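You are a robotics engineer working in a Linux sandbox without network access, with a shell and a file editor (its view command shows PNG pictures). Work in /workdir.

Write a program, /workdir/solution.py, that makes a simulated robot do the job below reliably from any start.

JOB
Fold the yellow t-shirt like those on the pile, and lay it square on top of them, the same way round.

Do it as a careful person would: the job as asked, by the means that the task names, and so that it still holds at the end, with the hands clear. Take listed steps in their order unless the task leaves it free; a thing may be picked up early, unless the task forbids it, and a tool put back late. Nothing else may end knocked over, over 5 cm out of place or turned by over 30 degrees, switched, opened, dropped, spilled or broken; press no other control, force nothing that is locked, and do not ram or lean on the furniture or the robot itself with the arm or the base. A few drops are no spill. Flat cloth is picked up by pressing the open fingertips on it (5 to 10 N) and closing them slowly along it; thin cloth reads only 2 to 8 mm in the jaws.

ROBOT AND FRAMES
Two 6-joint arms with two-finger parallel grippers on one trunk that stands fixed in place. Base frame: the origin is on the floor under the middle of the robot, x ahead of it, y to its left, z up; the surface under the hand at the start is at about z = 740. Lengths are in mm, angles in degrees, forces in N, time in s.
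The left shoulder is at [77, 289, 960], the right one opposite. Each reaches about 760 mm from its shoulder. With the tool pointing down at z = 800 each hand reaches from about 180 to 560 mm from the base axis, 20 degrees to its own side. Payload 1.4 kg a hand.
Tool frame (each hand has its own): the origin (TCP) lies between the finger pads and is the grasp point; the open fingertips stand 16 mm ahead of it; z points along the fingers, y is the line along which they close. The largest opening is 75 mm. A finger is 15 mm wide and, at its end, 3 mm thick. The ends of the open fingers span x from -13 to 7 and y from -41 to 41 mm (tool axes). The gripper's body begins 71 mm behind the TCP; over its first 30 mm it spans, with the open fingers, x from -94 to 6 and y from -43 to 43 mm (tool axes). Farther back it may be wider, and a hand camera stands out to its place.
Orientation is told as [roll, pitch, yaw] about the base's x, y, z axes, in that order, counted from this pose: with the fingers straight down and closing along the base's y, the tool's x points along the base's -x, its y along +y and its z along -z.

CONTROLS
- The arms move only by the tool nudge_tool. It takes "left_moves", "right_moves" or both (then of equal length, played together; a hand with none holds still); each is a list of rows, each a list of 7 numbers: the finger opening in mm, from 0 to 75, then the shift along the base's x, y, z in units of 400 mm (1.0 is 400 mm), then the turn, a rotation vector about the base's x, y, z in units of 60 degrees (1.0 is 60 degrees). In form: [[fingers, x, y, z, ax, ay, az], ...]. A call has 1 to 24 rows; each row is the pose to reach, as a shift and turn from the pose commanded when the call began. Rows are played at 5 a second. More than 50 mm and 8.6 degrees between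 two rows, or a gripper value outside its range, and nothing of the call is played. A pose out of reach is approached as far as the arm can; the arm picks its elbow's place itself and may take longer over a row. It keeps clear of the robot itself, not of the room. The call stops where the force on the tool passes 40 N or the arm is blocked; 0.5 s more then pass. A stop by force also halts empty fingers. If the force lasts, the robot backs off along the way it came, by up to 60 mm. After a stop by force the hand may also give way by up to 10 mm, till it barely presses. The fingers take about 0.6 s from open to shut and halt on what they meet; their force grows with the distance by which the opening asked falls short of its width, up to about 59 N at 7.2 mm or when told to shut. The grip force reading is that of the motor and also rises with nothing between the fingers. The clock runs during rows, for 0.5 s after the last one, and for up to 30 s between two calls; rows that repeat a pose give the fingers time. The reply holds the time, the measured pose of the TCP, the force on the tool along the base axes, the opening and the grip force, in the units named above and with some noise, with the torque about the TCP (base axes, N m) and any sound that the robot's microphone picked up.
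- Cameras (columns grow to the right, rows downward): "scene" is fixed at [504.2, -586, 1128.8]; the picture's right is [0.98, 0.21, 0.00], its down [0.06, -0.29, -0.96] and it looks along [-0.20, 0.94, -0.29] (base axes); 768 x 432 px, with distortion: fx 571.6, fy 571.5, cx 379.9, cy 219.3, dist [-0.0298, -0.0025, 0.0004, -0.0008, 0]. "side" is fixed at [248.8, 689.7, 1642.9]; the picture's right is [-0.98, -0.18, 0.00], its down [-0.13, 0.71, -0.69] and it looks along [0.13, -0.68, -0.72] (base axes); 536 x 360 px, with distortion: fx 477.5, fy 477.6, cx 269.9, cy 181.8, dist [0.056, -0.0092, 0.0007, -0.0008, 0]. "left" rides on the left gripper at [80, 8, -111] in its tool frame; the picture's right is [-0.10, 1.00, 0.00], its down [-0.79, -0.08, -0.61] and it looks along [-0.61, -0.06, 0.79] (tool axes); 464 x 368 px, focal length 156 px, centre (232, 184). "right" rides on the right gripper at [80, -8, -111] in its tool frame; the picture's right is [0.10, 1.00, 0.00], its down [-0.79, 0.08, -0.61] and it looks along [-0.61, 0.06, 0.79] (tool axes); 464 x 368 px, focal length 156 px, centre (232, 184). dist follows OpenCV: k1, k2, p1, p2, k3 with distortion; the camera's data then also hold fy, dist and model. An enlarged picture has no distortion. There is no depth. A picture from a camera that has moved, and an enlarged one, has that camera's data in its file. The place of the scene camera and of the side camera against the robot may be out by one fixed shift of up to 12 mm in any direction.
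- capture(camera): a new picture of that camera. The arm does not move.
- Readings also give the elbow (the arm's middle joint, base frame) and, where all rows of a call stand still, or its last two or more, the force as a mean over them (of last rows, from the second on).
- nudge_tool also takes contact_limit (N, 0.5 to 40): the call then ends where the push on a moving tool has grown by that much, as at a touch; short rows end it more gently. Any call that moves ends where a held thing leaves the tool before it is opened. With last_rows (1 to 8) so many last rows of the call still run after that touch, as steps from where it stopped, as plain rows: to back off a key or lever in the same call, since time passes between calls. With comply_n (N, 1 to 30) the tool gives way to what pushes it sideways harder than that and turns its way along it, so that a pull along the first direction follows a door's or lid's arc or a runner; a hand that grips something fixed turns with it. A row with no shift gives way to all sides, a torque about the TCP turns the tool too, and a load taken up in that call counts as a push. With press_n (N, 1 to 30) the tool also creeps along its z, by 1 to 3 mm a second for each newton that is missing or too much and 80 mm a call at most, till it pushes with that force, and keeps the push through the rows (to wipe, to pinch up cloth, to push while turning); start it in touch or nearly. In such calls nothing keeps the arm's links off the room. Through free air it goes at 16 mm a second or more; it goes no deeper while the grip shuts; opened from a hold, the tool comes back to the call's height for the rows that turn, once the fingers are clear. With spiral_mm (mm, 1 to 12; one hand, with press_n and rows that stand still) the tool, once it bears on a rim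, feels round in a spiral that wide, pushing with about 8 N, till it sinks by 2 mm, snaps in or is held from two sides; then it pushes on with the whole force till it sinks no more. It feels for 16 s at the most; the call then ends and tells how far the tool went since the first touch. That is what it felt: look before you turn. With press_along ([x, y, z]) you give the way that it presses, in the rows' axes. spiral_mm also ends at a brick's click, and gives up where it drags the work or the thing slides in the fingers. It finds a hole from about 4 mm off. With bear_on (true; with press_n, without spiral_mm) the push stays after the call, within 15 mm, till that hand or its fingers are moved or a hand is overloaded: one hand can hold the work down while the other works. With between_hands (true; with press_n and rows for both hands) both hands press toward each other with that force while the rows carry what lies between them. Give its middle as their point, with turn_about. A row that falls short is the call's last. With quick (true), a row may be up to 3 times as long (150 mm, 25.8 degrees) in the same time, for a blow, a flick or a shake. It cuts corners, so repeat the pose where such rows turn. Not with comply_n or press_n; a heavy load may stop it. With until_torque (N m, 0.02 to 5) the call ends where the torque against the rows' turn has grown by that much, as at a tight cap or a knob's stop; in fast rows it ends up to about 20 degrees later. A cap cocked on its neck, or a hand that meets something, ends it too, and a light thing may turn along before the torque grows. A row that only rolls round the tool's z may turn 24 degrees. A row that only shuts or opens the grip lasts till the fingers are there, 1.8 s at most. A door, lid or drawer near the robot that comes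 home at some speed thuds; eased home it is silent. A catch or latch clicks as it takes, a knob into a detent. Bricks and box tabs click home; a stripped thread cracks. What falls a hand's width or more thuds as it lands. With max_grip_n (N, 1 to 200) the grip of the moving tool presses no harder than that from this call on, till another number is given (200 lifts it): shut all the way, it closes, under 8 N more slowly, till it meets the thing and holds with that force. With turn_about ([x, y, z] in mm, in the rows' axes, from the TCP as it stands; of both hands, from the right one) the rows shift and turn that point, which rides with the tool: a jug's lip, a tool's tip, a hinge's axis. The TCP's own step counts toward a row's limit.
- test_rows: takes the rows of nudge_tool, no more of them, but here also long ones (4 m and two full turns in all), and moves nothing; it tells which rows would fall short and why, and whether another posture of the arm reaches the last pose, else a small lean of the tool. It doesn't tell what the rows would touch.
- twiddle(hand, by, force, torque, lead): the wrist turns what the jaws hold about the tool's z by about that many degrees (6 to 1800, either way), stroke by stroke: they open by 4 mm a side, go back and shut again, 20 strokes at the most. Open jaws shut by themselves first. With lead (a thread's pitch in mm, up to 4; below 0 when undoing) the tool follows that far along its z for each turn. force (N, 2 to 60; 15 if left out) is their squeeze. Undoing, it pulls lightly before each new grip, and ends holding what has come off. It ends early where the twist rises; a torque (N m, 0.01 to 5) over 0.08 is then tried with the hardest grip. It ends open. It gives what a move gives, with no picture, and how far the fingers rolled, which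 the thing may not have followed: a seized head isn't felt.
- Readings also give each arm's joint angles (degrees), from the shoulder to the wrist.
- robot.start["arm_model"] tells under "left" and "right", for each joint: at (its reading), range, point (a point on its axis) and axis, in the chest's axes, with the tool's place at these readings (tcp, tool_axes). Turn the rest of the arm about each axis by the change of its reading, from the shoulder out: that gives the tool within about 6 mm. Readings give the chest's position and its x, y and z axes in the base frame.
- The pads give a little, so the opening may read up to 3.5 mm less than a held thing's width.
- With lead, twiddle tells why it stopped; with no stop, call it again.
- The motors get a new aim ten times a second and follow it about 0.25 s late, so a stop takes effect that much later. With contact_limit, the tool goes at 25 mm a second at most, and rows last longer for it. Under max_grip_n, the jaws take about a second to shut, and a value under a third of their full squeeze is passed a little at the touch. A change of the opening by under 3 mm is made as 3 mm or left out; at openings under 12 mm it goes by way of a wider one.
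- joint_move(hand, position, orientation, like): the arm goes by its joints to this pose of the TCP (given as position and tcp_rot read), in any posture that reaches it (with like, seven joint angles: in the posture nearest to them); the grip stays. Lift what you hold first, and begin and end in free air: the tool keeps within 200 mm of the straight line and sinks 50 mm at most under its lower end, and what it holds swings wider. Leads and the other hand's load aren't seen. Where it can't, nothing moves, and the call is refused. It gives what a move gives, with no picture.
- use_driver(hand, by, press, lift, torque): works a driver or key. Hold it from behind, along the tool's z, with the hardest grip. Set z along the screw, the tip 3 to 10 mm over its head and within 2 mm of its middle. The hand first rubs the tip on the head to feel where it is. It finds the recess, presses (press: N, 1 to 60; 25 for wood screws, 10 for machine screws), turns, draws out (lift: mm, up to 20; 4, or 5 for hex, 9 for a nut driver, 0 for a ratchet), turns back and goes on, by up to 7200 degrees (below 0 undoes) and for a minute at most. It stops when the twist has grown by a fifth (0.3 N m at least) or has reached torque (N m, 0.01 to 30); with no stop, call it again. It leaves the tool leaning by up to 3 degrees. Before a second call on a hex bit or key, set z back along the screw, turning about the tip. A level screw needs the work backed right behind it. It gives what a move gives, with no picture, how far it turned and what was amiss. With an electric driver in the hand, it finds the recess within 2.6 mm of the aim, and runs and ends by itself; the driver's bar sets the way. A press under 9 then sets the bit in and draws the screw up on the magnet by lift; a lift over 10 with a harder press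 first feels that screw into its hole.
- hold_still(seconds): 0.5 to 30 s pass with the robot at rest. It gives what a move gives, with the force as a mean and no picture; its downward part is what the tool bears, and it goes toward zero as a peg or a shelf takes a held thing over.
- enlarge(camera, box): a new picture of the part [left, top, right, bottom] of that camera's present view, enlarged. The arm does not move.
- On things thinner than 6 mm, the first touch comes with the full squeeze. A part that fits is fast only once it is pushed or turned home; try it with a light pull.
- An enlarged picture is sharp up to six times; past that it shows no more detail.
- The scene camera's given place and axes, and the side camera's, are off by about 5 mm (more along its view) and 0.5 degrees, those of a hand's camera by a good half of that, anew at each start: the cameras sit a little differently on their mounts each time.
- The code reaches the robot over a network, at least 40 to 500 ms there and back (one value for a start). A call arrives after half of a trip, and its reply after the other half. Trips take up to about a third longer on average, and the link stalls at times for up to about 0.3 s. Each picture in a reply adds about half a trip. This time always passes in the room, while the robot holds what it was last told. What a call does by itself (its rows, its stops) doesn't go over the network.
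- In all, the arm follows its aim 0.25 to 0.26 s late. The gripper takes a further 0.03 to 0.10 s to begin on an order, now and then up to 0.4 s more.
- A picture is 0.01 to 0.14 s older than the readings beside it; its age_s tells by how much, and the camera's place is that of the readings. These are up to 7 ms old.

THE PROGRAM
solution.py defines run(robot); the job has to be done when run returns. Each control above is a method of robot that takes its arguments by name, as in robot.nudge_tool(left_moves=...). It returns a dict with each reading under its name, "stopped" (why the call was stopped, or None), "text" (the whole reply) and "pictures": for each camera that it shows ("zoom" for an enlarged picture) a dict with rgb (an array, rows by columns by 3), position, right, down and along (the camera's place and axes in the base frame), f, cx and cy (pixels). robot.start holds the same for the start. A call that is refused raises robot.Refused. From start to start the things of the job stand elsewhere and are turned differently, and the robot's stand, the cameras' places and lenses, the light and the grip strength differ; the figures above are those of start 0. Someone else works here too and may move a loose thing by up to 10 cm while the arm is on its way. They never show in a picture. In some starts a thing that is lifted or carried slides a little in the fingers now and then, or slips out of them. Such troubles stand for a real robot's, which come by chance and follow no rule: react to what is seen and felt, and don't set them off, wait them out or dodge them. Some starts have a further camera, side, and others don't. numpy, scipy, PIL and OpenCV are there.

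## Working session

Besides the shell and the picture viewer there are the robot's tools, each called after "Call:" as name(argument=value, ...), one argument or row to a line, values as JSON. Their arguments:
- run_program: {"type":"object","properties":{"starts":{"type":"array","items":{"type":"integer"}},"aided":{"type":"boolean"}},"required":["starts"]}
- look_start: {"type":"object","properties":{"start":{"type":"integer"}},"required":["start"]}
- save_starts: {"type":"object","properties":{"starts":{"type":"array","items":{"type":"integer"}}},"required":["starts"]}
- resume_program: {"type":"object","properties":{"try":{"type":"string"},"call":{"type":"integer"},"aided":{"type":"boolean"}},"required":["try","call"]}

Start 0 reads:
time: 0.0
left_position: [310.6, 114.4, 991.7]
left_tcp_rot: [-1.1, 0.0, -1.1]
left_ft_force: [0.4, 0.0, 1.0]
left_moment: [0.02, 0.03, 0.0]
left_finger_gap: 75.1
left_grip_force: 0.1
left_joint angles: [31.9, 16.3, 0.0, 83.2, 79.9, 89.0, 30.8]
left_elbow: [140.1, 250.2, 1212.8]
right_position: [321.4, -89.4, 950.9]
right_tcp_rot: [-0.2, -0.5, 1.1]
right_ft_force: [-0.2, -0.2, 0.3]
right_moment: [-0.01, -0.01, 0.01]
right_finger_gap: 75.1
right_grip_force: 0.0
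right_joint angles: [34.9, 21.9, 0.0, 84.9, 72.9, 90.5, 33.8]
right_elbow: [157.0, -231.9, 1205.0]
chest position: [-0.1, 0.1, 960.1]
chest axes: [[1.0, -0.0004, 0.0], [0.0004, 1.0, 0.0], [0.0, 0.0, 1.0]]
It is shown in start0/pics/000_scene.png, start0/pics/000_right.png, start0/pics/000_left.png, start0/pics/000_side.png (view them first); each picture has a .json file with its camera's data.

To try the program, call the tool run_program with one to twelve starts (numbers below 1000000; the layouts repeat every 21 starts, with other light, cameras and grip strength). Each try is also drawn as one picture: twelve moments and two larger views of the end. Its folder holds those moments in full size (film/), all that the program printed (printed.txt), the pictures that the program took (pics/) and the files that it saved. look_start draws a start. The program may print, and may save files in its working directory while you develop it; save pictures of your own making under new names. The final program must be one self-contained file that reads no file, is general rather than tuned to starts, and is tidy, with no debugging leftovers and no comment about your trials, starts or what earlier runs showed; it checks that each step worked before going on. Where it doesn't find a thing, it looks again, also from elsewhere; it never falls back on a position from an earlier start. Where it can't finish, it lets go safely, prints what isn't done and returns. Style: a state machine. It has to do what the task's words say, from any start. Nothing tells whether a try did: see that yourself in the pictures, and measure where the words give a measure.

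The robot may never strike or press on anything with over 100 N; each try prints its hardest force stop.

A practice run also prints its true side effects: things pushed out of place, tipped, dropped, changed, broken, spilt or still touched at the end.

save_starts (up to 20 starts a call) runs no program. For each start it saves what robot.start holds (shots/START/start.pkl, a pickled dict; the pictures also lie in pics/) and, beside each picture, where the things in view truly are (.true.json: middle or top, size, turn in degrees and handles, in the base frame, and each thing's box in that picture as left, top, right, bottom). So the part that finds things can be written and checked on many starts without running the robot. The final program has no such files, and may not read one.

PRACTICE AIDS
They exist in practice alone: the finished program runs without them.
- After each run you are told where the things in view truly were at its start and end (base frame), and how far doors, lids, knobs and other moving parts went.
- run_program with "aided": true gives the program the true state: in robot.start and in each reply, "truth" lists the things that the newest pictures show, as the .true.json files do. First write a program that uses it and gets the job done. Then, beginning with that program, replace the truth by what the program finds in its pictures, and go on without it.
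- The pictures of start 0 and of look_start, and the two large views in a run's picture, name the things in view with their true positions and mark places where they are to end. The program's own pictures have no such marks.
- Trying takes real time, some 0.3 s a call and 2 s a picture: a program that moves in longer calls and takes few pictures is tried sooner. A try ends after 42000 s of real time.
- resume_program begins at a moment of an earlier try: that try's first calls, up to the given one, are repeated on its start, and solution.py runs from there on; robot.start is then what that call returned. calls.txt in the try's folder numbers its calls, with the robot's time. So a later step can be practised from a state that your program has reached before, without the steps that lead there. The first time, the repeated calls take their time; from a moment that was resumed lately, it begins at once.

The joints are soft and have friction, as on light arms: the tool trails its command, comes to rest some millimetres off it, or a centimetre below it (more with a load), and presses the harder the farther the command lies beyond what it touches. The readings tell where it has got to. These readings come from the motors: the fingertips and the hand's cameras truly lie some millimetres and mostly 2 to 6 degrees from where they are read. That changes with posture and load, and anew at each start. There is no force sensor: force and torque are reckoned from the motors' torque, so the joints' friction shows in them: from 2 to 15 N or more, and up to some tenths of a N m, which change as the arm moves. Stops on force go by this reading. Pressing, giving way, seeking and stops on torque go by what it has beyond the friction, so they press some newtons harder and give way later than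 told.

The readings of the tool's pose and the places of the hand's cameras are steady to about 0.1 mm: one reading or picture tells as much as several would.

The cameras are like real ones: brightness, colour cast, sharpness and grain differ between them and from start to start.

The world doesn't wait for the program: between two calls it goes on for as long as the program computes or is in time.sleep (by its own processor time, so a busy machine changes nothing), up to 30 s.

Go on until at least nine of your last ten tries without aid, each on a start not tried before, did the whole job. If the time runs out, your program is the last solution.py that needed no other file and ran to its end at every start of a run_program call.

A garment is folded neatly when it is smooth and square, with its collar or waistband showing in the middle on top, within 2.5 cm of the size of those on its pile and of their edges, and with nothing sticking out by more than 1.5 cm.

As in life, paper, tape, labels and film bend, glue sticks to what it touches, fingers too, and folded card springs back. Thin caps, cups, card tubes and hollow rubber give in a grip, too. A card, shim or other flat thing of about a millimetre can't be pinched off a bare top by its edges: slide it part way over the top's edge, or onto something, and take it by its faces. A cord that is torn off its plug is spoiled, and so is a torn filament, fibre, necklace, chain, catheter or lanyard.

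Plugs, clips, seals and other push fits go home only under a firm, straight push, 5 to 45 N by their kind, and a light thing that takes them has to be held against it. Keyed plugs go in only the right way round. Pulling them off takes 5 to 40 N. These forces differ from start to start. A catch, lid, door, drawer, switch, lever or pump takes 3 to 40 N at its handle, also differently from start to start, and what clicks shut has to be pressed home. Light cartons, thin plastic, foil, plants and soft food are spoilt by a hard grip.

```bash
cd /workdir; ls -laR . | head -50; for f in start0/pics/*.json; do echo $f; cat $f; echo; done; nproc; free -g; python3 --version
```

```text
.:
total 16
drwxr-xr-x  4 agent agent 4096 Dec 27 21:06 .
drwxr-xr-x 22 root  root  4096 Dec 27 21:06 ..
drwxr-xr-x  2 agent agent 4096 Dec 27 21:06 pics
drwxr-xr-x  3 agent agent 4096 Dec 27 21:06 start0

./pics:
total 8
drwxr-xr-x 2 agent agent 4096 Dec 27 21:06 .
drwxr-xr-x 4 agent agent 4096 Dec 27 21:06 ..

./start0:
total 12
drwxr-xr-x 3 agent agent 4096 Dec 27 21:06 .
drwxr-xr-x 4 agent agent 4096 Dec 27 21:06 ..
drwxr-xr-x 2 agent agent 4096 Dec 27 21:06 pics

./start0/pics:
total 1052
drwxr-xr-x 2 agent agent   4096 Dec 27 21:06 .
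drwxr-xr-x 3 agent agent   4096 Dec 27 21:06 ..
-rw-r--r-- 1 agent agent    198 Jan  1  1970 000_left.json
-rw-r--r-- 1 agent agent 199618 Jan  1  1970 000_left.png
-rw-r--r-- 1 agent agent    197 Jan  1  1970 000_right.json
-rw-r--r-- 1 agent agent 192804 Jan  1  1970 000_right.png
-rw-r--r-- 1 agent agent    274 Jan  1  1970 000_scene.json
-rw-r--r-- 1 agent agent 394383 Jan  1  1970 000_scene.png
-rw-r--r-- 1 agent agent    274 Jan  1  1970 000_side.json
-rw-r--r-- 1 agent agent 257728 Jan  1  1970 000_side.png
start0/pics/000_left.json
{"position": [230.2, 126.0, 1103.0], "right": [0.1148, 0.9933, -0.0177], "down": [0.7854, -0.0798, 0.6138], "along": [0.6082, -0.0844, -0.7892], "f": 155.8, "cx": 232.0, "cy": 184.0, "age_s": 0.097}
start0/pics/000_right.json
{"position": [240.4, -97.8, 1061.8], "right": [-0.1185, 0.9929, -0.0026], "down": [0.7794, 0.0945, 0.6193], "along": [0.6153, 0.0713, -0.7851], "f": 155.8, "cx": 232.0, "cy": 184.0, "age_s": 0.107}
start0/pics/000_scene.json
{"position": [504.2, -586.0, 1128.8], "right": [0.9785, 0.2062, 0.0], "down": [0.0608, -0.2884, -0.9556], "along": [-0.197, 0.935, -0.2947], "f": 571.6, "cx": 379.9, "cy": 219.3, "fy": 571.5, "dist": [-0.0298, -0.0025, 0.0004, -0.0008, 0], "model": "radial", "age_s": 0.104}
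start0/pics/000_side.json
{"position": [248.8, 689.7, 1642.9], "right": [-0.9832, -0.1827, 0.0], "down": [-0.1318, 0.7093, -0.6924], "along": [0.1265, -0.6808, -0.7215], "f": 477.5, "cx": 269.9, "cy": 181.8, "fy": 477.6, "dist": [0.056, -0.0092, 0.0007, -0.0008, 0], "model": "radial", "age_s": 0.08}
2
               total        used        free      shared  buff/cache   available
Mem:               3           0           3           0           0           3
Swap:              0           0           0
Python 3.13.15
```

View /workdir/start0/pics/000_scene.png

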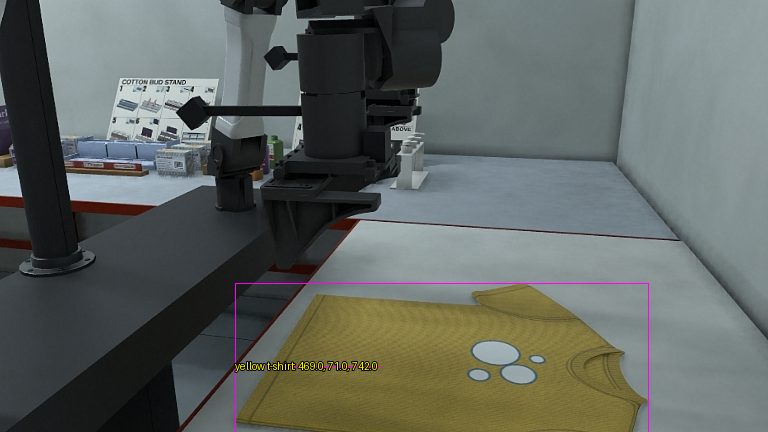

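View /workdir/start0/pics/000_side.png

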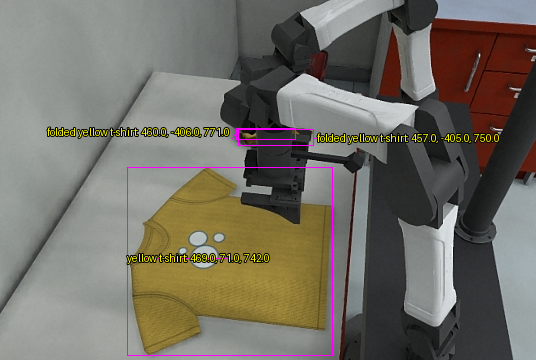

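View /workdir/start0/pics/000_left.png

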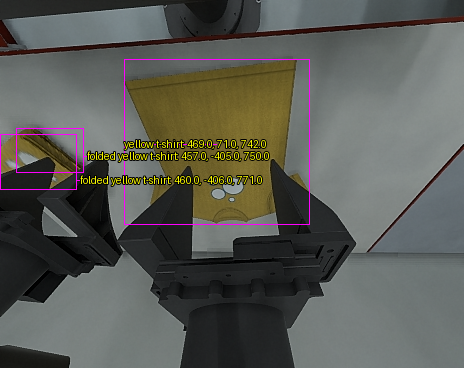

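View /workdir/start0/pics/000_right.png

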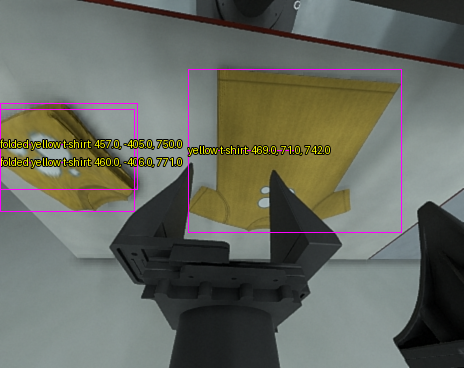

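Call:
save_starts(
  starts=[0,1,2,3,4,5,6,7,8,9,10,11,12,13,14,15,16,17,18,19],
)

```text
shots/0: start.pkl, pics/000_scene.true.json, pics/000_right.true.json, pics/000_left.true.json, pics/000_side.true.json
shots/1: start.pkl, pics/000_scene.true.json, pics/000_right.true.json, pics/000_left.true.json, pics/000_side.true.json
shots/2: start.pkl, pics/000_scene.true.json, pics/000_right.true.json, pics/000_left.true.json, pics/000_side.true.json
shots/3: start.pkl, pics/000_scene.true.json, pics/000_right.true.json, pics/000_left.true.json, pics/000_side.true.json
shots/4: start.pkl, pics/000_scene.true.json, pics/000_right.true.json, pics/000_left.true.json, pics/000_side.true.json
shots/5: start.pkl, pics/000_scene.true.json, pics/000_right.true.json, pics/000_left.true.json, pics/000_side.true.json
shots/6: start.pkl, pics/000_scene.true.json, pics/000_right.true.json, pics/000_left.true.json, pics/000_side.true.json
shots/7: start.pkl, pics/000_scene.true.json, pics/000_right.true.json, pics/000_left.true.json, pics/000_side.true.json
shots/8: start.pkl, pics/000_scene.true.json, pics/000_right.true.json, pics/000_left.true.json, pics/000_side.true.json
shots/9: start.pkl, pics/000_scene.true.json, pics/000_right.true.json, pics/000_left.true.json, pics/000_side.true.json
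shots/10: start.pkl, pics/000_scene.true.json, pics/000_right.true.json, pics/000_left.true.json, pics/000_side.true.json
shots/11: start.pkl, pics/000_scene.true.json, pics/000_right.true.json, pics/000_left.true.json, pics/000_side.true.json
shots/12: start.pkl, pics/000_scene.true.json, pics/000_right.true.json, pics/000_left.true.json, pics/000_side.true.json
shots/13: start.pkl, pics/000_scene.true.json, pics/000_right.true.json, pics/000_left.true.json, pics/000_side.true.json
shots/14: start.pkl, pics/000_scene.true.json, pics/000_right.true.json, pics/000_left.true.json, pics/000_side.true.json
shots/15: start.pkl, pics/000_scene.true.json, pics/000_right.true.json, pics/000_left.true.json, pics/000_side.true.json
shots/16: start.pkl, pics/000_scene.true.json, pics/000_right.true.json, pics/000_left.true.json, pics/000_side.true.json
shots/17: start.pkl, pics/000_scene.true.json, pics/000_right.true.json, pics/000_left.true.json, pics/000_side.true.json
shots/18: start.pkl, pics/000_scene.true.json, pics/000_right.true.json, pics/000_left.true.json, pics/000_side.true.json
shots/19: start.pkl, pics/000_scene.true.json, pics/000_right.true.json, pics/000_left.true.json, pics/000_side.true.json
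```

Call:
look_start(
  start=1,
)

```text
time: 0.0
left_position: [267.6, 39.5, 953.4]
left_tcp_rot: [-1.2, 0.1, -0.8]
left_ft_force: [-0.4, 0.2, 0.3]
left_moment: [-0.01, 0.02, -0.01]
left_finger_gap: 74.9
left_grip_force: 0.0
left_joint angles: [45.6, 19.3, 0.0, 88.0, 71.9, 89.1, 44.8]
left_elbow: [135.3, 222.9, 1209.1]
right_position: [321.7, -231.8, 1022.3]
right_tcp_rot: [-0.1, -0.2, 0.3]
right_ft_force: [-0.4, 0.1, 0.8]
right_moment: [0.0, -0.02, -0.04]
right_finger_gap: 74.9
right_grip_force: 0.0
right_joint angles: [12.7, 9.6, 0.0, 84.5, 85.7, 90.2, 12.4]
right_elbow: [122.0, -286.0, 1220.1]
chest position: [-0.0, 0.0, 959.9]
chest axes: [[1.0, -0.0004, 0.0], [0.0004, 1.0, 0.0], [0.0, 0.0, 1.0]]
pictures: runs/002_start1/pics/000_scene.png, runs/002_start1/pics/000_right.png, runs/002_start1/pics/000_left.png, runs/002_start1/pics/000_side.png
```

```bash
cd /workdir; ls shots/0 shots/0/pics; cat shots/0/pics/000_right.true.json; echo; python3 -c "
import pickle,pprint
s=pickle.load(open('shots/0/start.pkl','rb'))
for k,v in s.items():
    if k=='pictures':
        for c,p in v.items(): print(c,{a:(b if a!='rgb' else b.shape) for a,b in p.items()})
    else: print(k); pprint.pprint(v,width=200)
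"; pip list 2>/dev/null
```

```text
shots/0:
pics
start.pkl

shots/0/pics:
000_left.json
000_left.png
000_left.true.json
000_right.json
000_right.png
000_right.true.json
000_scene.json
000_scene.png
000_scene.true.json
000_side.json
000_side.png
000_side.true.json
{"time_s": 0.0, "things": [{"name": "yellow t-shirt", "centre": [469.0, 71.0, 742.0], "corners": [[247.0, -107.0, 742.0], [597.0, -175.0, 743.0], [571.0, 329.0, 743.0], [229.0, 225.0, 742.0]], "top_z": 748.0, "own_corners": [[229.0, 225.0, 742.0], [247.0, -107.0, 742.0], [597.0, -175.0, 743.0], [571.0, 329.0, 743.0]], "lies_open": 1.0, "neck": [672.0, 82.0, 742.0], "box": [188, 69, 401, 232]}, {"name": "folded yellow t-shirt", "centre": [460.0, -406.0, 771.0], "size": [189.0, 229.0, 21.0], "yaw": -65.0, "tilt": 0, "foot_top_z": [761.0, 782.0], "box": [0, 109, 134, 211]}, {"name": "folded yellow t-shirt", "centre": [457.0, -405.0, 750.0], "size": [189.0, 229.0, 21.0], "yaw": -67.0, "tilt": 0, "foot_top_z": [738.0, 762.0], "box": [0, 103, 137, 189]}]}
stopped
None
text
('time: 0.0\n'
 'left_position: [310.6, 114.4, 991.7]\n'
 'left_tcp_rot: [-1.1, 0.0, -1.1]\n'
 'left_ft_force: [0.4, 0.0, 1.0]\n'
 'left_moment: [0.02, 0.03, 0.0]\n'
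 'left_finger_gap: 75.1\n'
 'left_grip_force: 0.1\n'
 'left_joint angles: [31.9, 16.3, 0.0, 83.2, 79.9, 89.0, 30.8]\n'
 'left_elbow: [140.1, 250.2, 1212.8]\n'
 'right_position: [321.4, -89.4, 950.9]\n'
 'right_tcp_rot: [-0.2, -0.5, 1.1]\n'
 'right_ft_force: [-0.2, -0.2, 0.3]\n'
 'right_moment: [-0.01, -0.01, 0.01]\n'
 'right_finger_gap: 75.1\n'
 'right_grip_force: 0.0\n'
 'right_joint angles: [34.9, 21.9, 0.0, 84.9, 72.9, 90.5, 33.8]\n'
 'right_elbow: [157.0, -231.9, 1205.0]\n'
 'chest position: [-0.1, 0.1, 960.1]\n'
 'chest axes: [[1.0, -0.0004, 0.0], [0.0004, 1.0, 0.0], [0.0, 0.0, 1.0]]')
time
0.0
left_position
[310.6, 114.4, 991.7]
left_tcp_rot
[-1.1, 0.0, -1.1]
left_ft_force
[0.4, 0.0, 1.0]
left_moment
[0.02, 0.03, 0.0]
left_finger_gap
75.1
left_grip_force
0.1
left_joint angles
[31.9, 16.3, 0.0, 83.2, 79.9, 89.0, 30.8]
left_elbow
[140.1, 250.2, 1212.8]
right_position
[321.4, -89.4, 950.9]
right_tcp_rot
[-0.2, -0.5, 1.1]
right_ft_force
[-0.2, -0.2, 0.3]
right_moment
[-0.01, -0.01, 0.01]
right_finger_gap
75.1
right_grip_force
0.0
right_joint angles
[34.9, 21.9, 0.0, 84.9, 72.9, 90.5, 33.8]
right_elbow
[157.0, -231.9, 1205.0]
chest position
[-0.1, 0.1, 960.1]
chest axes
[[1.0, -0.0004, 0.0], [0.0004, 1.0, 0.0], [0.0, 0.0, 1.0]]
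scene {'position': array([ 504.2, -586. , 1128.8]), 'right': array([0.9785, 0.2062, 0.    ]), 'down': array([ 0.0608, -0.2884, -0.9556]), 'along': array([-0.197 ,  0.935 , -0.2947]), 'f': 571.6, 'cx': 379.9, 'cy': 219.3, 'fy': 571.5, 'dist': array([-0.0298, -0.0025,  0.0004, -0.0008,  0.    ]), 'model': 'radial', 'age_s': 0.104, 'rgb': (432, 768, 3)}
right {'position': array([ 240.4,  -97.8, 1061.8]), 'right': array([-0.1185,  0.9929, -0.0026]), 'down': array([0.7794, 0.0945, 0.6193]), 'along': array([ 0.6153,  0.0713, -0.7851]), 'f': 155.8, 'cx': 232.0, 'cy': 184.0, 'age_s': 0.107, 'rgb': (368, 464, 3)}
left {'position': array([ 230.2,  126. , 1103. ]), 'right': array([ 0.1148,  0.9933, -0.0177]), 'down': array([ 0.7854, -0.0798,  0.6138]), 'along': array([ 0.6082, -0.0844, -0.7892]), 'f': 155.8, 'cx': 232.0, 'cy': 184.0, 'age_s': 0.097, 'rgb': (368, 464, 3)}
side {'position': array([ 248.8,  689.7, 1642.9]), 'right': array([-0.9832, -0.1827,  0.    ]), 'down': array([-0.1318,  0.7093, -0.6924]), 'along': array([ 0.1265, -0.6808, -0.7215]), 'f': 477.5, 'cx': 269.9, 'cy': 181.8, 'fy': 477.6, 'dist': array([ 0.056 , -0.0092,  0.0007, -0.0008,  0.    ]), 'model': 'radial', 'age_s': 0.08, 'rgb': (360, 536, 3)}
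arm_model
{'left': {'at': [31.86, 16.35, 0.0, 83.15, 79.9, 89.05, 30.77],
          'axis': [[0.0, 0.0, -1.0], [0.5278, 0.8494, 0.0], [0.0, 0.0, 0.0], [0.5278, 0.8494, 0.0], [0.5278, 0.8494, 0.0], [0.8493, -0.5278, 0.0104], [0.0, 0.0196, 0.9998]],
          'point': [[60.0, 300.0, -40.9], [77.0, 289.4, 0.0], [77.0, 289.4, 0.0], [140.1, 250.2, 253.3], [353.7, 117.4, 272.1], [388.0, 96.2, 198.5], [354.4, 116.3, 162.8]],
          'range': [[-148.0, 173.0], [-88.0, 118.0], [0.0, 0.0], [2.0, 175.0], [-88.0, 88.0], [2.0, 178.0], [-118.0, 118.0]],
          'slides': [False, False, False, False, False, False, False],
          'tcp': [310.4, 114.6, 31.8],
          'tool_axes': [[-0.9998, 0.0191, -0.0004], [0.0191, 0.9996, -0.0196], [0.0, -0.0196, -0.9998]]},
 'right': {'at': [34.92, 21.87, 0.0, 84.95, 72.86, 90.45, 33.82],
           'axis': [[0.0, 0.0, 1.0], [-0.5724, 0.82, 0.0], [0.0, 0.0, 0.0], [-0.5724, 0.82, 0.0], [-0.5724, 0.82, 0.0], [-0.82, -0.5724, -0.0056], [0.0091, -0.0033, -1.0]],
           'point': [[60.0, -300.0, -40.9], [76.4, -288.5, 0.0], [76.4, -288.5, 0.0], [157.0, -232.2, 245.0], [363.6, -88.1, 231.5], [396.3, -65.3, 157.8], [364.2, -88.0, 122.3]],
           'range': [[-148.0, 173.0], [-88.0, 118.0], [0.0, 0.0], [2.0, 175.0], [-88.0, 88.0], [2.0, 178.0], [-118.0, 118.0]],
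           'slides': [False, False, False, False, False, False, False],
           'tcp': [321.4, -89.3, -9.1],
           'tool_axes': [[-0.9998, -0.0191, -0.0091], [-0.0191, 0.9998, -0.0035], [0.0091, -0.0033, -1.0]]}}
```

Call:
save_starts(
  starts=[20,21,22,23,42],
)

```text
shots/20: start.pkl, pics/000_scene.true.json, pics/000_right.true.json, pics/000_left.true.json, pics/000_side.true.json
shots/21: start.pkl, pics/000_scene.true.json, pics/000_right.true.json, pics/000_left.true.json, pics/000_side.true.json
shots/22: start.pkl, pics/000_scene.true.json, pics/000_right.true.json, pics/000_left.true.json, pics/000_side.true.json
shots/23: start.pkl, pics/000_scene.true.json, pics/000_right.true.json, pics/000_left.true.json, pics/000_side.true.json
shots/42: start.pkl, pics/000_scene.true.json, pics/000_right.true.json, pics/000_left.true.json, pics/000_side.true.json
```

```bash
cd /workdir; mkdir -p dev; cat > dev/summ.py <<'E'
import pickle,json,glob,os,numpy as np,cv2
ids=sorted(int(d) for d in os.listdir('shots'))
for i in ids:
    s=pickle.load(open(f'shots/{i}/start.pkl','rb'))
    th={}
    for f in glob.glob(f'shots/{i}/pics/*.true.json'):
        for t in json.load(open(f))['things']:
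            th[(t['name'],tuple(t['centre']))]=t
    print(i,list(s['pictures']),s['left_position'],s['right_position'], 'scene',s['pictures']['scene']['position'], s['chest position'])
    for k,t in th.items():
        t=dict(t); t.pop('box'); t.pop('corners',None)
        print('    ',t)
E
python3 dev/summ.py; pip list 2>/dev/null; python3 -c "import cv2,scipy,numpy;print(cv2.__version__,scipy.__version__,numpy.__version__)"; python3 -c "import matplotlib"; which gcc g++ cc
```

```text
0 ['scene', 'right', 'left', 'side'] [310.6, 114.4, 991.7] [321.4, -89.4, 950.9] scene [ 504.2 -586.  1128.8] [-0.1, 0.1, 960.1]
     {'name': 'yellow t-shirt', 'centre': [469.0, 71.0, 742.0], 'top_z': 748.0, 'own_corners': [[229.0, 225.0, 742.0], [247.0, -107.0, 742.0], [597.0, -175.0, 743.0], [571.0, 329.0, 743.0]], 'lies_open': 1.0, 'neck': [672.0, 82.0, 742.0]}
     {'name': 'folded yellow t-shirt', 'centre': [460.0, -406.0, 771.0], 'size': [189.0, 229.0, 21.0], 'yaw': -65.0, 'tilt': 0, 'foot_top_z': [761.0, 782.0]}
     {'name': 'folded yellow t-shirt', 'centre': [457.0, -405.0, 750.0], 'size': [189.0, 229.0, 21.0], 'yaw': -67.0, 'tilt': 0, 'foot_top_z': [738.0, 762.0]}
1 ['scene', 'right', 'left', 'side'] [267.6, 39.5, 953.4] [321.7, -231.8, 1022.3] scene [ 267.3  883.3 1128.8] [-0.0, 0.0, 959.9]
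     {'name': 'yellow t-shirt', 'centre': [438.0, -22.0, 742.0], 'top_z': 749.0, 'own_corners': [[182.0, 103.0, 742.0], [238.0, -225.0, 742.0], [594.0, -252.0, 742.0], [508.0, 246.0, 743.0]], 'lies_open': 1.0, 'neck': [638.0, 12.0, 742.0]}
     {'name': 'folded yellow t-shirt', 'centre': [479.0, -461.0, 771.0], 'size': [189.0, 229.0, 21.0], 'yaw': -68.0, 'tilt': 0, 'foot_top_z': [761.0, 782.0]}
     {'name': 'folded yellow t-shirt', 'centre': [476.0, -457.0, 750.0], 'size': [189.0, 229.0, 21.0], 'yaw': -71.0, 'tilt': 0, 'foot_top_z': [738.0, 762.0]}
2 ['scene', 'right', 'left', 'side'] [353.3, 178.4, 950.2] [307.3, -123.9, 970.9] scene [ 320.4 -637.2 1017.4] [0.1, 0.0, 960.0]
     {'name': 'yellow t-shirt', 'centre': [509.0, 69.0, 742.0], 'top_z': 748.0, 'own_corners': [[323.0, 285.0, 742.0], [245.0, -38.0, 742.0], [562.0, -203.0, 743.0], [679.0, 288.0, 743.0]], 'lies_open': 1.0, 'neck': [706.0, 22.0, 742.0]}
     {'name': 'folded yellow t-shirt', 'centre': [335.0, -360.0, 771.0], 'size': [189.0, 229.0, 21.0], 'yaw': -66.0, 'tilt': 0, 'foot_top_z': [761.0, 782.0]}
     {'name': 'folded yellow t-shirt', 'centre': [332.0, -359.0, 750.0], 'size': [189.0, 229.0, 21.0], 'yaw': -68.0, 'tilt': 0, 'foot_top_z': [738.0, 762.0]}
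3 ['scene', 'right', 'left', 'side'] [353.8, 180.2, 950.0] [259.7, -74.2, 981.1] scene [  89.2  626.1 1029.6] [-0.3, 0.1, 959.9]
     {'name': 'yellow t-shirt', 'centre': [546.0, 49.0, 742.0], 'top_z': 748.0, 'own_corners': [[313.0, 213.0, 742.0], [317.0, -120.0, 742.0], [664.0, -202.0, 743.0], [658.0, 302.0, 743.0]], 'lies_open': 1.0, 'neck': [749.0, 51.0, 742.0]}
     {'name': 'folded yellow t-shirt', 'centre': [378.0, -323.0, 771.0], 'size': [189.0, 229.0, 21.0], 'yaw': -71.0, 'tilt': 0, 'foot_top_z': [761.0, 782.0]}
     {'name': 'folded yellow t-shirt', 'centre': [376.0, -317.0, 750.0], 'size': [189.0, 229.0, 21.0], 'yaw': -74.0, 'tilt': 0, 'foot_top_z': [738.0, 762.0]}
4 ['scene', 'right', 'left', 'side'] [291.6, 162.3, 1018.8] [321.5, -84.6, 950.7] scene [ 173.9  662.6 1124.6] [0.1, 0.1, 960.0]
     {'name': 'yellow t-shirt', 'centre': [501.0, 123.0, 742.0], 'top_z': 748.0, 'own_corners': [[299.0, 324.0, 742.0], [246.0, -5.0, 742.0], [575.0, -144.0, 743.0], [654.0, 354.0, 743.0]], 'lies_open': 1.0, 'neck': [701.0, 91.0, 742.0]}
     {'name': 'folded yellow t-shirt', 'centre': [365.0, -300.0, 771.0], 'size': [189.0, 229.0, 21.0], 'yaw': -57.0, 'tilt': 0, 'foot_top_z': [761.0, 782.0]}
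     {'name': 'folded yellow t-shirt', 'centre': [360.0, -301.0, 750.0], 'size': [189.0, 229.0, 21.0], 'yaw': -59.0, 'tilt': 0, 'foot_top_z': [738.0, 762.0]}
5 ['scene', 'right', 'left', 'side'] [305.4, 133.9, 1004.2] [309.2, -119.7, 951.5] scene [ 324.8 -603.4 1151.7] [-0.0, 0.3, 960.0]
     {'name': 'yellow t-shirt', 'centre': [492.0, 46.0, 742.0], 'top_z': 750.0, 'own_corners': [[278.0, 235.0, 742.0], [245.0, -96.0, 742.0], [581.0, -216.0, 743.0], [631.0, 286.0, 743.0]], 'lies_open': 1.0, 'neck': [694.0, 26.0, 742.0]}
     {'name': 'folded yellow t-shirt', 'centre': [551.0, -382.0, 771.0], 'size': [189.0, 229.0, 21.0], 'yaw': -108.0, 'tilt': 0, 'foot_top_z': [761.0, 782.0]}
     {'name': 'folded yellow t-shirt', 'centre': [550.0, -377.0, 750.0], 'size': [189.0, 229.0, 21.0], 'yaw': -110.0, 'tilt': 0, 'foot_top_z': [738.0, 762.0]}
6 ['scene', 'right', 'left', 'side'] [281.7, 179.7, 997.7] [324.2, -74.8, 950.3] scene [ 121.1  678.1 1018.5] [0.1, 0.1, 960.0]
     {'name': 'yellow t-shirt', 'centre': [480.0, 128.0, 742.0], 'top_z': 748.0, 'own_corners': [[249.0, 295.0, 742.0], [248.0, -38.0, 742.0], [594.0, -125.0, 743.0], [595.0, 380.0, 743.0]], 'lies_open': 1.0, 'neck': [683.0, 127.0, 742.0]}
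     {'name': 'folded yellow t-shirt', 'centre': [318.0, -354.0, 771.0], 'size': [189.0, 229.0, 21.0], 'yaw': -73.0, 'tilt': 0, 'foot_top_z': [761.0, 782.0]}
     {'name': 'folded yellow t-shirt', 'centre': [316.0, -347.0, 750.0], 'size': [189.0, 229.0, 21.0], 'yaw': -75.0, 'tilt': 0, 'foot_top_z': [738.0, 762.0]}
7 ['scene', 'right', 'left', 'side'] [300.6, 146.8, 981.8] [268.8, -53.7, 949.2] scene [ 239.7  646.5 1130. ] [0.0, 0.0, 959.8]
     {'name': 'yellow t-shirt', 'centre': [473.0, 79.0, 742.0], 'top_z': 748.0, 'own_corners': [[238.0, 240.0, 742.0], [245.0, -93.0, 742.0], [593.0, -171.0, 743.0], [582.0, 334.0, 743.0]], 'lies_open': 1.0, 'neck': [676.0, 83.0, 742.0]}
     {'name': 'folded yellow t-shirt', 'centre': [430.0, -318.0, 771.0], 'size': [189.0, 229.0, 21.0], 'yaw': -117.0, 'tilt': 0, 'foot_top_z': [761.0, 782.0]}
     {'name': 'folded yellow t-shirt', 'centre': [428.0, -309.0, 750.0], 'size': [189.0, 229.0, 21.0], 'yaw': -120.0, 'tilt': 0, 'foot_top_z': [738.0, 762.0]}
8 ['scene', 'right', 'left', 'side'] [281.4, 184.5, 1018.6] [321.0, -87.7, 950.2] scene [-109.7  928.3 1083.6] [0.2, 0.1, 960.0]
     {'name': 'yellow t-shirt', 'centre': [501.0, 146.0, 742.0], 'top_z': 748.0, 'own_corners': [[250.0, 281.0, 742.0], [293.0, -49.0, 742.0], [647.0, -90.0, 743.0], [582.0, 410.0, 743.0]], 'lies_open': 1.0, 'neck': [702.0, 172.0, 742.0]}
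     {'name': 'folded yellow t-shirt', 'centre': [453.0, -330.0, 771.0], 'size': [189.0, 229.0, 21.0], 'yaw': -89.0, 'tilt': 0, 'foot_top_z': [761.0, 782.0]}
     {'name': 'folded yellow t-shirt', 'centre': [451.0, -327.0, 750.0], 'size': [189.0, 229.0, 21.0], 'yaw': -91.0, 'tilt': 0, 'foot_top_z': [738.0, 762.0]}
9 ['scene', 'right', 'left', 'side'] [358.3, 163.7, 951.1] [308.3, -132.1, 1000.3] scene [ 290.2 -607.2 1066. ] [0.3, -0.0, 960.2]
     {'name': 'yellow t-shirt', 'centre': [472.0, 26.0, 742.0], 'top_z': 748.0, 'own_corners': [[209.0, 136.0, 742.0], [284.0, -188.0, 742.0], [641.0, -194.0, 743.0], [527.0, 298.0, 743.0]], 'lies_open': 1.0, 'neck': [670.0, 72.0, 742.0]}
     {'name': 'folded yellow t-shirt', 'centre': [426.0, -308.0, 771.0], 'size': [189.0, 229.0, 21.0], 'yaw': -86.0, 'tilt': 0, 'foot_top_z': [761.0, 782.0]}
     {'name': 'folded yellow t-shirt', 'centre': [427.0, -303.0, 750.0], 'size': [189.0, 229.0, 21.0], 'yaw': -89.0, 'tilt': 0, 'foot_top_z': [738.0, 762.0]}
10 ['scene', 'right', 'left', 'side'] [268.5, 58.1, 950.3] [342.4, -196.3, 950.3] scene [-104.2 -513.2 1115.4] [-0.1, 0.0, 960.1]
     {'name': 'yellow t-shirt', 'centre': [434.0, -86.0, 742.0], 'top_z': 748.0, 'own_corners': [[187.0, 56.0, 742.0], [221.0, -275.0, 742.0], [574.0, -325.0, 743.0], [521.0, 177.0, 743.0]], 'lies_open': 1.0, 'neck': [636.0, -64.0, 742.0]}
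     {'name': 'folded yellow t-shirt', 'centre': [433.0, -454.0, 771.0], 'size': [189.0, 229.0, 21.0], 'yaw': -79.0, 'tilt': 0, 'foot_top_z': [761.0, 782.0]}
     {'name': 'folded yellow t-shirt', 'centre': [432.0, -445.0, 750.0], 'size': [189.0, 229.0, 21.0], 'yaw': -82.0, 'tilt': 0, 'foot_top_z': [738.0, 762.0]}
11 ['scene', 'right', 'left', 'side'] [330.0, 215.3, 971.0] [270.8, -26.1, 951.2] scene [ 289.5  734.8 1021.9] [0.1, -0.0, 960.3]
     {'name': 'yellow t-shirt', 'centre': [507.0, 160.0, 742.0], 'top_z': 748.0, 'own_corners': [[230.0, 227.0, 742.0], [355.0, -81.0, 742.0], [708.0, -31.0, 742.0], [518.0, 437.0, 742.0]], 'lies_open': 1.0, 'neck': [695.0, 236.0, 742.0]}
     {'name': 'folded yellow t-shirt', 'centre': [539.0, -257.0, 771.0], 'size': [189.0, 229.0, 21.0], 'yaw': -78.0, 'tilt': 0, 'foot_top_z': [761.0, 782.0]}
     {'name': 'folded yellow t-shirt', 'centre': [538.0, -248.0, 750.0], 'size': [189.0, 229.0, 21.0], 'yaw': -81.0, 'tilt': 0, 'foot_top_z': [738.0, 762.0]}
12 ['scene', 'right', 'left', 'side'] [358.6, 250.5, 949.8] [267.6, -21.4, 951.1] scene [ 365.3 -495.  1169.8] [0.0, -0.0, 960.0]
     {'name': 'yellow t-shirt', 'centre': [485.0, 157.0, 742.0], 'top_z': 748.0, 'own_corners': [[276.0, 351.0, 742.0], [235.0, 20.0, 742.0], [568.0, -107.0, 743.0], [630.0, 393.0, 743.0]], 'lies_open': 1.0, 'neck': [686.0, 132.0, 742.0]}
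     {'name': 'folded yellow t-shirt', 'centre': [452.0, -314.0, 771.0], 'size': [189.0, 229.0, 21.0], 'yaw': -116.0, 'tilt': 0, 'foot_top_z': [761.0, 782.0]}
     {'name': 'folded yellow t-shirt', 'centre': [451.0, -305.0, 750.0], 'size': [189.0, 229.0, 21.0], 'yaw': -118.0, 'tilt': 0, 'foot_top_z': [738.0, 762.0]}
13 ['scene', 'right', 'left', 'side'] [267.2, 44.7, 952.9] [283.5, -176.1, 1020.2] scene [ 131.1 -662.5 1012.3] [0.1, 0.1, 959.9]
     {'name': 'yellow t-shirt', 'centre': [541.0, -59.0, 742.0], 'top_z': 748.0, 'own_corners': [[301.0, 95.0, 742.0], [319.0, -238.0, 742.0], [670.0, -304.0, 743.0], [642.0, 199.0, 743.0]], 'lies_open': 1.0, 'neck': [744.0, -48.0, 742.0]}
     {'name': 'folded yellow t-shirt', 'centre': [385.0, -458.0, 771.0], 'size': [189.0, 229.0, 21.0], 'yaw': -117.0, 'tilt': 0, 'foot_top_z': [761.0, 782.0]}
     {'name': 'folded yellow t-shirt', 'centre': [383.0, -449.0, 750.0], 'size': [189.0, 229.0, 21.0], 'yaw': -120.0, 'tilt': 0, 'foot_top_z': [738.0, 762.0]}
14 ['scene', 'right', 'left', 'side'] [314.2, 107.0, 971.6] [346.6, -187.4, 950.2] scene [ 608.4  917.2 1106.9] [0.1, -0.1, 959.8]
     {'name': 'yellow t-shirt', 'centre': [496.0, -11.0, 742.0], 'top_z': 749.0, 'own_corners': [[268.0, 160.0, 742.0], [261.0, -173.0, 742.0], [606.0, -266.0, 743.0], [614.0, 239.0, 743.0]], 'lies_open': 1.0, 'neck': [699.0, -15.0, 742.0]}
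     {'name': 'folded yellow t-shirt', 'centre': [449.0, -402.0, 771.0], 'size': [189.0, 229.0, 21.0], 'yaw': -81.0, 'tilt': 0, 'foot_top_z': [761.0, 782.0]}
     {'name': 'folded yellow t-shirt', 'centre': [449.0, -394.0, 750.0], 'size': [189.0, 229.0, 21.0], 'yaw': -84.0, 'tilt': 0, 'foot_top_z': [738.0, 762.0]}
15 ['scene', 'right', 'left', 'side'] [269.9, 50.6, 950.7] [323.9, -225.7, 989.9] scene [ 235.3 -715.5 1146.9] [0.0, -0.0, 959.9]
     {'name': 'yellow t-shirt', 'centre': [515.0, -30.0, 742.0], 'top_z': 748.0, 'own_corners': [[267.0, 111.0, 742.0], [303.0, -220.0, 742.0], [656.0, -268.0, 743.0], [602.0, 234.0, 743.0]], 'lies_open': 1.0, 'neck': [717.0, -8.0, 742.0]}
     {'name': 'folded yellow t-shirt', 'centre': [484.0, -490.0, 771.0], 'size': [189.0, 229.0, 21.0], 'yaw': -69.0, 'tilt': 0, 'foot_top_z': [761.0, 782.0]}
     {'name': 'folded yellow t-shirt', 'centre': [482.0, -487.0, 750.0], 'size': [189.0, 229.0, 21.0], 'yaw': -71.0, 'tilt': 0, 'foot_top_z': [738.0, 762.0]}
16 ['scene', 'right', 'left', 'side'] [333.3, 215.6, 949.4] [269.9, -45.0, 950.1] scene [ 140.9 -531.6 1009.6] [0.1, -0.1, 960.0]
     {'name': 'yellow t-shirt', 'centre': [471.0, 116.0, 742.0], 'top_z': 748.0, 'own_corners': [[214.0, 239.0, 742.0], [272.0, -88.0, 742.0], [628.0, -112.0, 743.0], [540.0, 384.0, 743.0]], 'lies_open': 1.0, 'neck': [671.0, 151.0, 742.0]}
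     {'name': 'folded yellow t-shirt', 'centre': [344.0, -319.0, 771.0], 'size': [189.0, 229.0, 21.0], 'yaw': -120.0, 'tilt': 0, 'foot_top_z': [761.0, 782.0]}
     {'name': 'folded yellow t-shirt', 'centre': [342.0, -310.0, 750.0], 'size': [189.0, 229.0, 21.0], 'yaw': -122.0, 'tilt': 0, 'foot_top_z': [738.0, 762.0]}
17 ['scene', 'right', 'left', 'side'] [308.1, 122.7, 950.8] [299.7, -142.9, 977.7] scene [ 380.9 -637.  1166. ] [-0.1, 0.0, 960.1]
     {'name': 'yellow t-shirt', 'centre': [519.0, 61.0, 742.0], 'top_z': 748.0, 'own_corners': [[250.0, 156.0, 742.0], [343.0, -164.0, 742.0], [699.0, -150.0, 743.0], [559.0, 335.0, 743.0]], 'lies_open': 1.0, 'neck': [714.0, 117.0, 742.0]}
     {'name': 'folded yellow t-shirt', 'centre': [465.0, -377.0, 771.0], 'size': [189.0, 229.0, 21.0], 'yaw': -114.0, 'tilt': 0, 'foot_top_z': [761.0, 782.0]}
     {'name': 'folded yellow t-shirt', 'centre': [463.0, -368.0, 750.0], 'size': [189.0, 229.0, 21.0], 'yaw': -117.0, 'tilt': 0, 'foot_top_z': [738.0, 762.0]}
18 ['scene', 'right', 'left', 'side'] [310.8, 114.4, 950.6] [343.5, -196.3, 950.1] scene [-234.8 -767.  1326.1] [-0.0, 0.1, 960.1]
     {'name': 'yellow t-shirt', 'centre': [484.0, -5.0, 742.0], 'top_z': 748.0, 'own_corners': [[257.0, 168.0, 742.0], [248.0, -165.0, 742.0], [592.0, -261.0, 743.0], [606.0, 244.0, 743.0]], 'lies_open': 1.0, 'neck': [687.0, -11.0, 742.0]}
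     {'name': 'folded yellow t-shirt', 'centre': [407.0, -454.0, 771.0], 'size': [189.0, 229.0, 21.0], 'yaw': -83.0, 'tilt': 0, 'foot_top_z': [761.0, 782.0]}
     {'name': 'folded yellow t-shirt', 'centre': [407.0, -446.0, 750.0], 'size': [189.0, 229.0, 21.0], 'yaw': -85.0, 'tilt': 0, 'foot_top_z': [738.0, 762.0]}
19 ['scene', 'right', 'left', 'side'] [257.3, 86.3, 1014.6] [334.9, -208.0, 976.8] scene [  48.7 -647.6 1045.6] [-0.1, -0.0, 959.8]
     {'name': 'yellow t-shirt', 'centre': [463.0, 18.0, 742.0], 'top_z': 749.0, 'own_corners': [[201.0, 131.0, 742.0], [273.0, -194.0, 742.0], [630.0, -203.0, 743.0], [520.0, 289.0, 743.0]], 'lies_open': 1.0, 'neck': [661.0, 62.0, 742.0]}
     {'name': 'folded yellow t-shirt', 'centre': [474.0, -481.0, 771.0], 'size': [189.0, 229.0, 21.0], 'yaw': -77.0, 'tilt': 0, 'foot_top_z': [761.0, 782.0]}
     {'name': 'folded yellow t-shirt', 'centre': [473.0, -472.0, 750.0], 'size': [189.0, 229.0, 21.0], 'yaw': -79.0, 'tilt': 0, 'foot_top_z': [738.0, 762.0]}
20 ['scene', 'right', 'left', 'side'] [262.4, 69.0, 1012.2] [350.5, -178.1, 950.5] scene [ 366.8  588.  1026.3] [0.0, 0.1, 960.1]
     {'name': 'yellow t-shirt', 'centre': [463.0, -2.0, 742.0], 'top_z': 750.0, 'own_corners': [[190.0, 80.0, 742.0], [298.0, -235.0, 742.0], [654.0, -203.0, 743.0], [488.0, 273.0, 743.0]], 'lies_open': 1.0, 'neck': [655.0, 64.0, 742.0]}
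     {'name': 'folded yellow t-shirt', 'centre': [444.0, -389.0, 771.0], 'size': [189.0, 229.0, 21.0], 'yaw': -95.0, 'tilt': 0, 'foot_top_z': [761.0, 782.0]}
     {'name': 'folded yellow t-shirt', 'centre': [442.0, -390.0, 750.0], 'size': [189.0, 229.0, 21.0], 'yaw': -97.0, 'tilt': 0, 'foot_top_z': [738.0, 762.0]}
21 ['scene', 'right', 'left', 'side'] [249.4, 106.8, 1018.4] [311.8, -116.8, 950.5] scene [  73.5  534.5 1128.7] [0.1, 0.1, 960.1]
     {'name': 'yellow t-shirt', 'centre': [469.0, 71.0, 742.0], 'top_z': 748.0, 'own_corners': [[229.0, 225.0, 742.0], [247.0, -107.0, 742.0], [597.0, -175.0, 743.0], [571.0, 329.0, 743.0]], 'lies_open': 1.0, 'neck': [672.0, 82.0, 742.0]}
     {'name': 'folded yellow t-shirt', 'centre': [460.0, -406.0, 771.0], 'size': [189.0, 229.0, 21.0], 'yaw': -65.0, 'tilt': 0, 'foot_top_z': [761.0, 782.0]}
     {'name': 'folded yellow t-shirt', 'centre': [457.0, -405.0, 750.0], 'size': [189.0, 229.0, 21.0], 'yaw': -67.0, 'tilt': 0, 'foot_top_z': [738.0, 762.0]}
22 ['scene', 'right', 'left', 'side'] [271.2, 37.7, 952.0] [330.9, -216.9, 976.2] scene [ 453.3  531.1 1070.1] [0.1, 0.0, 960.0]
     {'name': 'yellow t-shirt', 'centre': [438.0, -22.0, 742.0], 'top_z': 749.0, 'own_corners': [[182.0, 103.0, 742.0], [238.0, -225.0, 742.0], [594.0, -252.0, 742.0], [508.0, 246.0, 743.0]], 'lies_open': 1.0, 'neck': [638.0, 12.0, 742.0]}
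     {'name': 'folded yellow t-shirt', 'centre': [479.0, -461.0, 771.0], 'size': [189.0, 229.0, 21.0], 'yaw': -68.0, 'tilt': 0, 'foot_top_z': [761.0, 782.0]}
     {'name': 'folded yellow t-shirt', 'centre': [476.0, -457.0, 750.0], 'size': [189.0, 229.0, 21.0], 'yaw': -71.0, 'tilt': 0, 'foot_top_z': [738.0, 762.0]}
23 ['scene', 'right', 'left', 'side'] [349.8, 186.7, 950.6] [259.2, -79.8, 978.4] scene [ 668.5 -471.6 1182.4] [0.1, 0.0, 960.0]
     {'name': 'yellow t-shirt', 'centre': [509.0, 69.0, 742.0], 'top_z': 748.0, 'own_corners': [[323.0, 285.0, 742.0], [245.0, -38.0, 742.0], [562.0, -203.0, 743.0], [679.0, 288.0, 743.0]], 'lies_open': 1.0, 'neck': [706.0, 22.0, 742.0]}
     {'name': 'folded yellow t-shirt', 'centre': [335.0, -360.0, 771.0], 'size': [189.0, 229.0, 21.0], 'yaw': -66.0, 'tilt': 0, 'foot_top_z': [761.0, 782.0]}
     {'name': 'folded yellow t-shirt', 'centre': [332.0, -359.0, 750.0], 'size': [189.0, 229.0, 21.0], 'yaw': -68.0, 'tilt': 0, 'foot_top_z': [738.0, 762.0]}
42 ['scene', 'right', 'left', 'side'] [367.6, 210.6, 950.6] [311.3, -117.1, 950.5] scene [  46.4 -499.4 1045.5] [-0.1, -0.1, 959.9]
     {'name': 'yellow t-shirt', 'centre': [469.0, 71.0, 742.0], 'top_z': 748.0, 'own_corners': [[229.0, 225.0, 742.0], [247.0, -107.0, 742.0], [597.0, -175.0, 743.0], [571.0, 329.0, 743.0]], 'lies_open': 1.0, 'neck': [672.0, 82.0, 742.0]}
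     {'name': 'folded yellow t-shirt', 'centre': [460.0, -406.0, 771.0], 'size': [189.0, 229.0, 21.0], 'yaw': -65.0, 'tilt': 0, 'foot_top_z': [761.0, 782.0]}
     {'name': 'folded yellow t-shirt', 'centre': [457.0, -405.0, 750.0], 'size': [189.0, 229.0, 21.0], 'yaw': -67.0, 'tilt': 0, 'foot_top_z': [738.0, 762.0]}
4.12.0 1.16.1 2.3.5Traceback (most recent call last):
  File "<string>", line 1, in <module>
    import matplotlib
ModuleNotFoundError: No module named 'matplotlib'
which: no gcc in (/usr/local/sbin:/usr/local/bin:/usr/sbin:/usr/bin:/sbin:/bin)
which: no g++ in (/usr/local/sbin:/usr/local/bin:/usr/sbin:/usr/bin:/sbin:/bin)
which: no cc in (/usr/local/sbin:/usr/local/bin:/usr/sbin:/usr/bin:/sbin:/bin)
```

```bash
cd /workdir; cat > dev/mont.py <<'E'
import pickle,sys,numpy as np,cv2
def mont(ims,cols,w,h):
    rows=(len(ims)+cols-1)//cols
    out=np.zeros((rows*h,cols*w,3),np.uint8)
    for k,(n,im) in enumerate(ims):
        t=cv2.resize(im,(w,h),interpolation=cv2.INTER_AREA)
        cv2.putText(t,str(n),(4,16),0,0.55,(0,0,255),2)
        out[k//cols*h:(k//cols+1)*h,k%cols*w:(k%cols+1)*w]=t
    return out
if __name__=='__main__':
  for cam,w,h,c in (('scene',384,216,4),('side',357,240,4),('right',348,276,4)):
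    ims=[(i,pickle.load(open(f'shots/{i}/start.pkl','rb'))['pictures'][cam]['rgb'][:,:,::-1].copy()) for i in range(20)]
    cv2.imwrite(f'dev/m_{cam}.png',mont(ims,c,w,h))
E
python3 dev/mont.py
```

```text
(no output)
```

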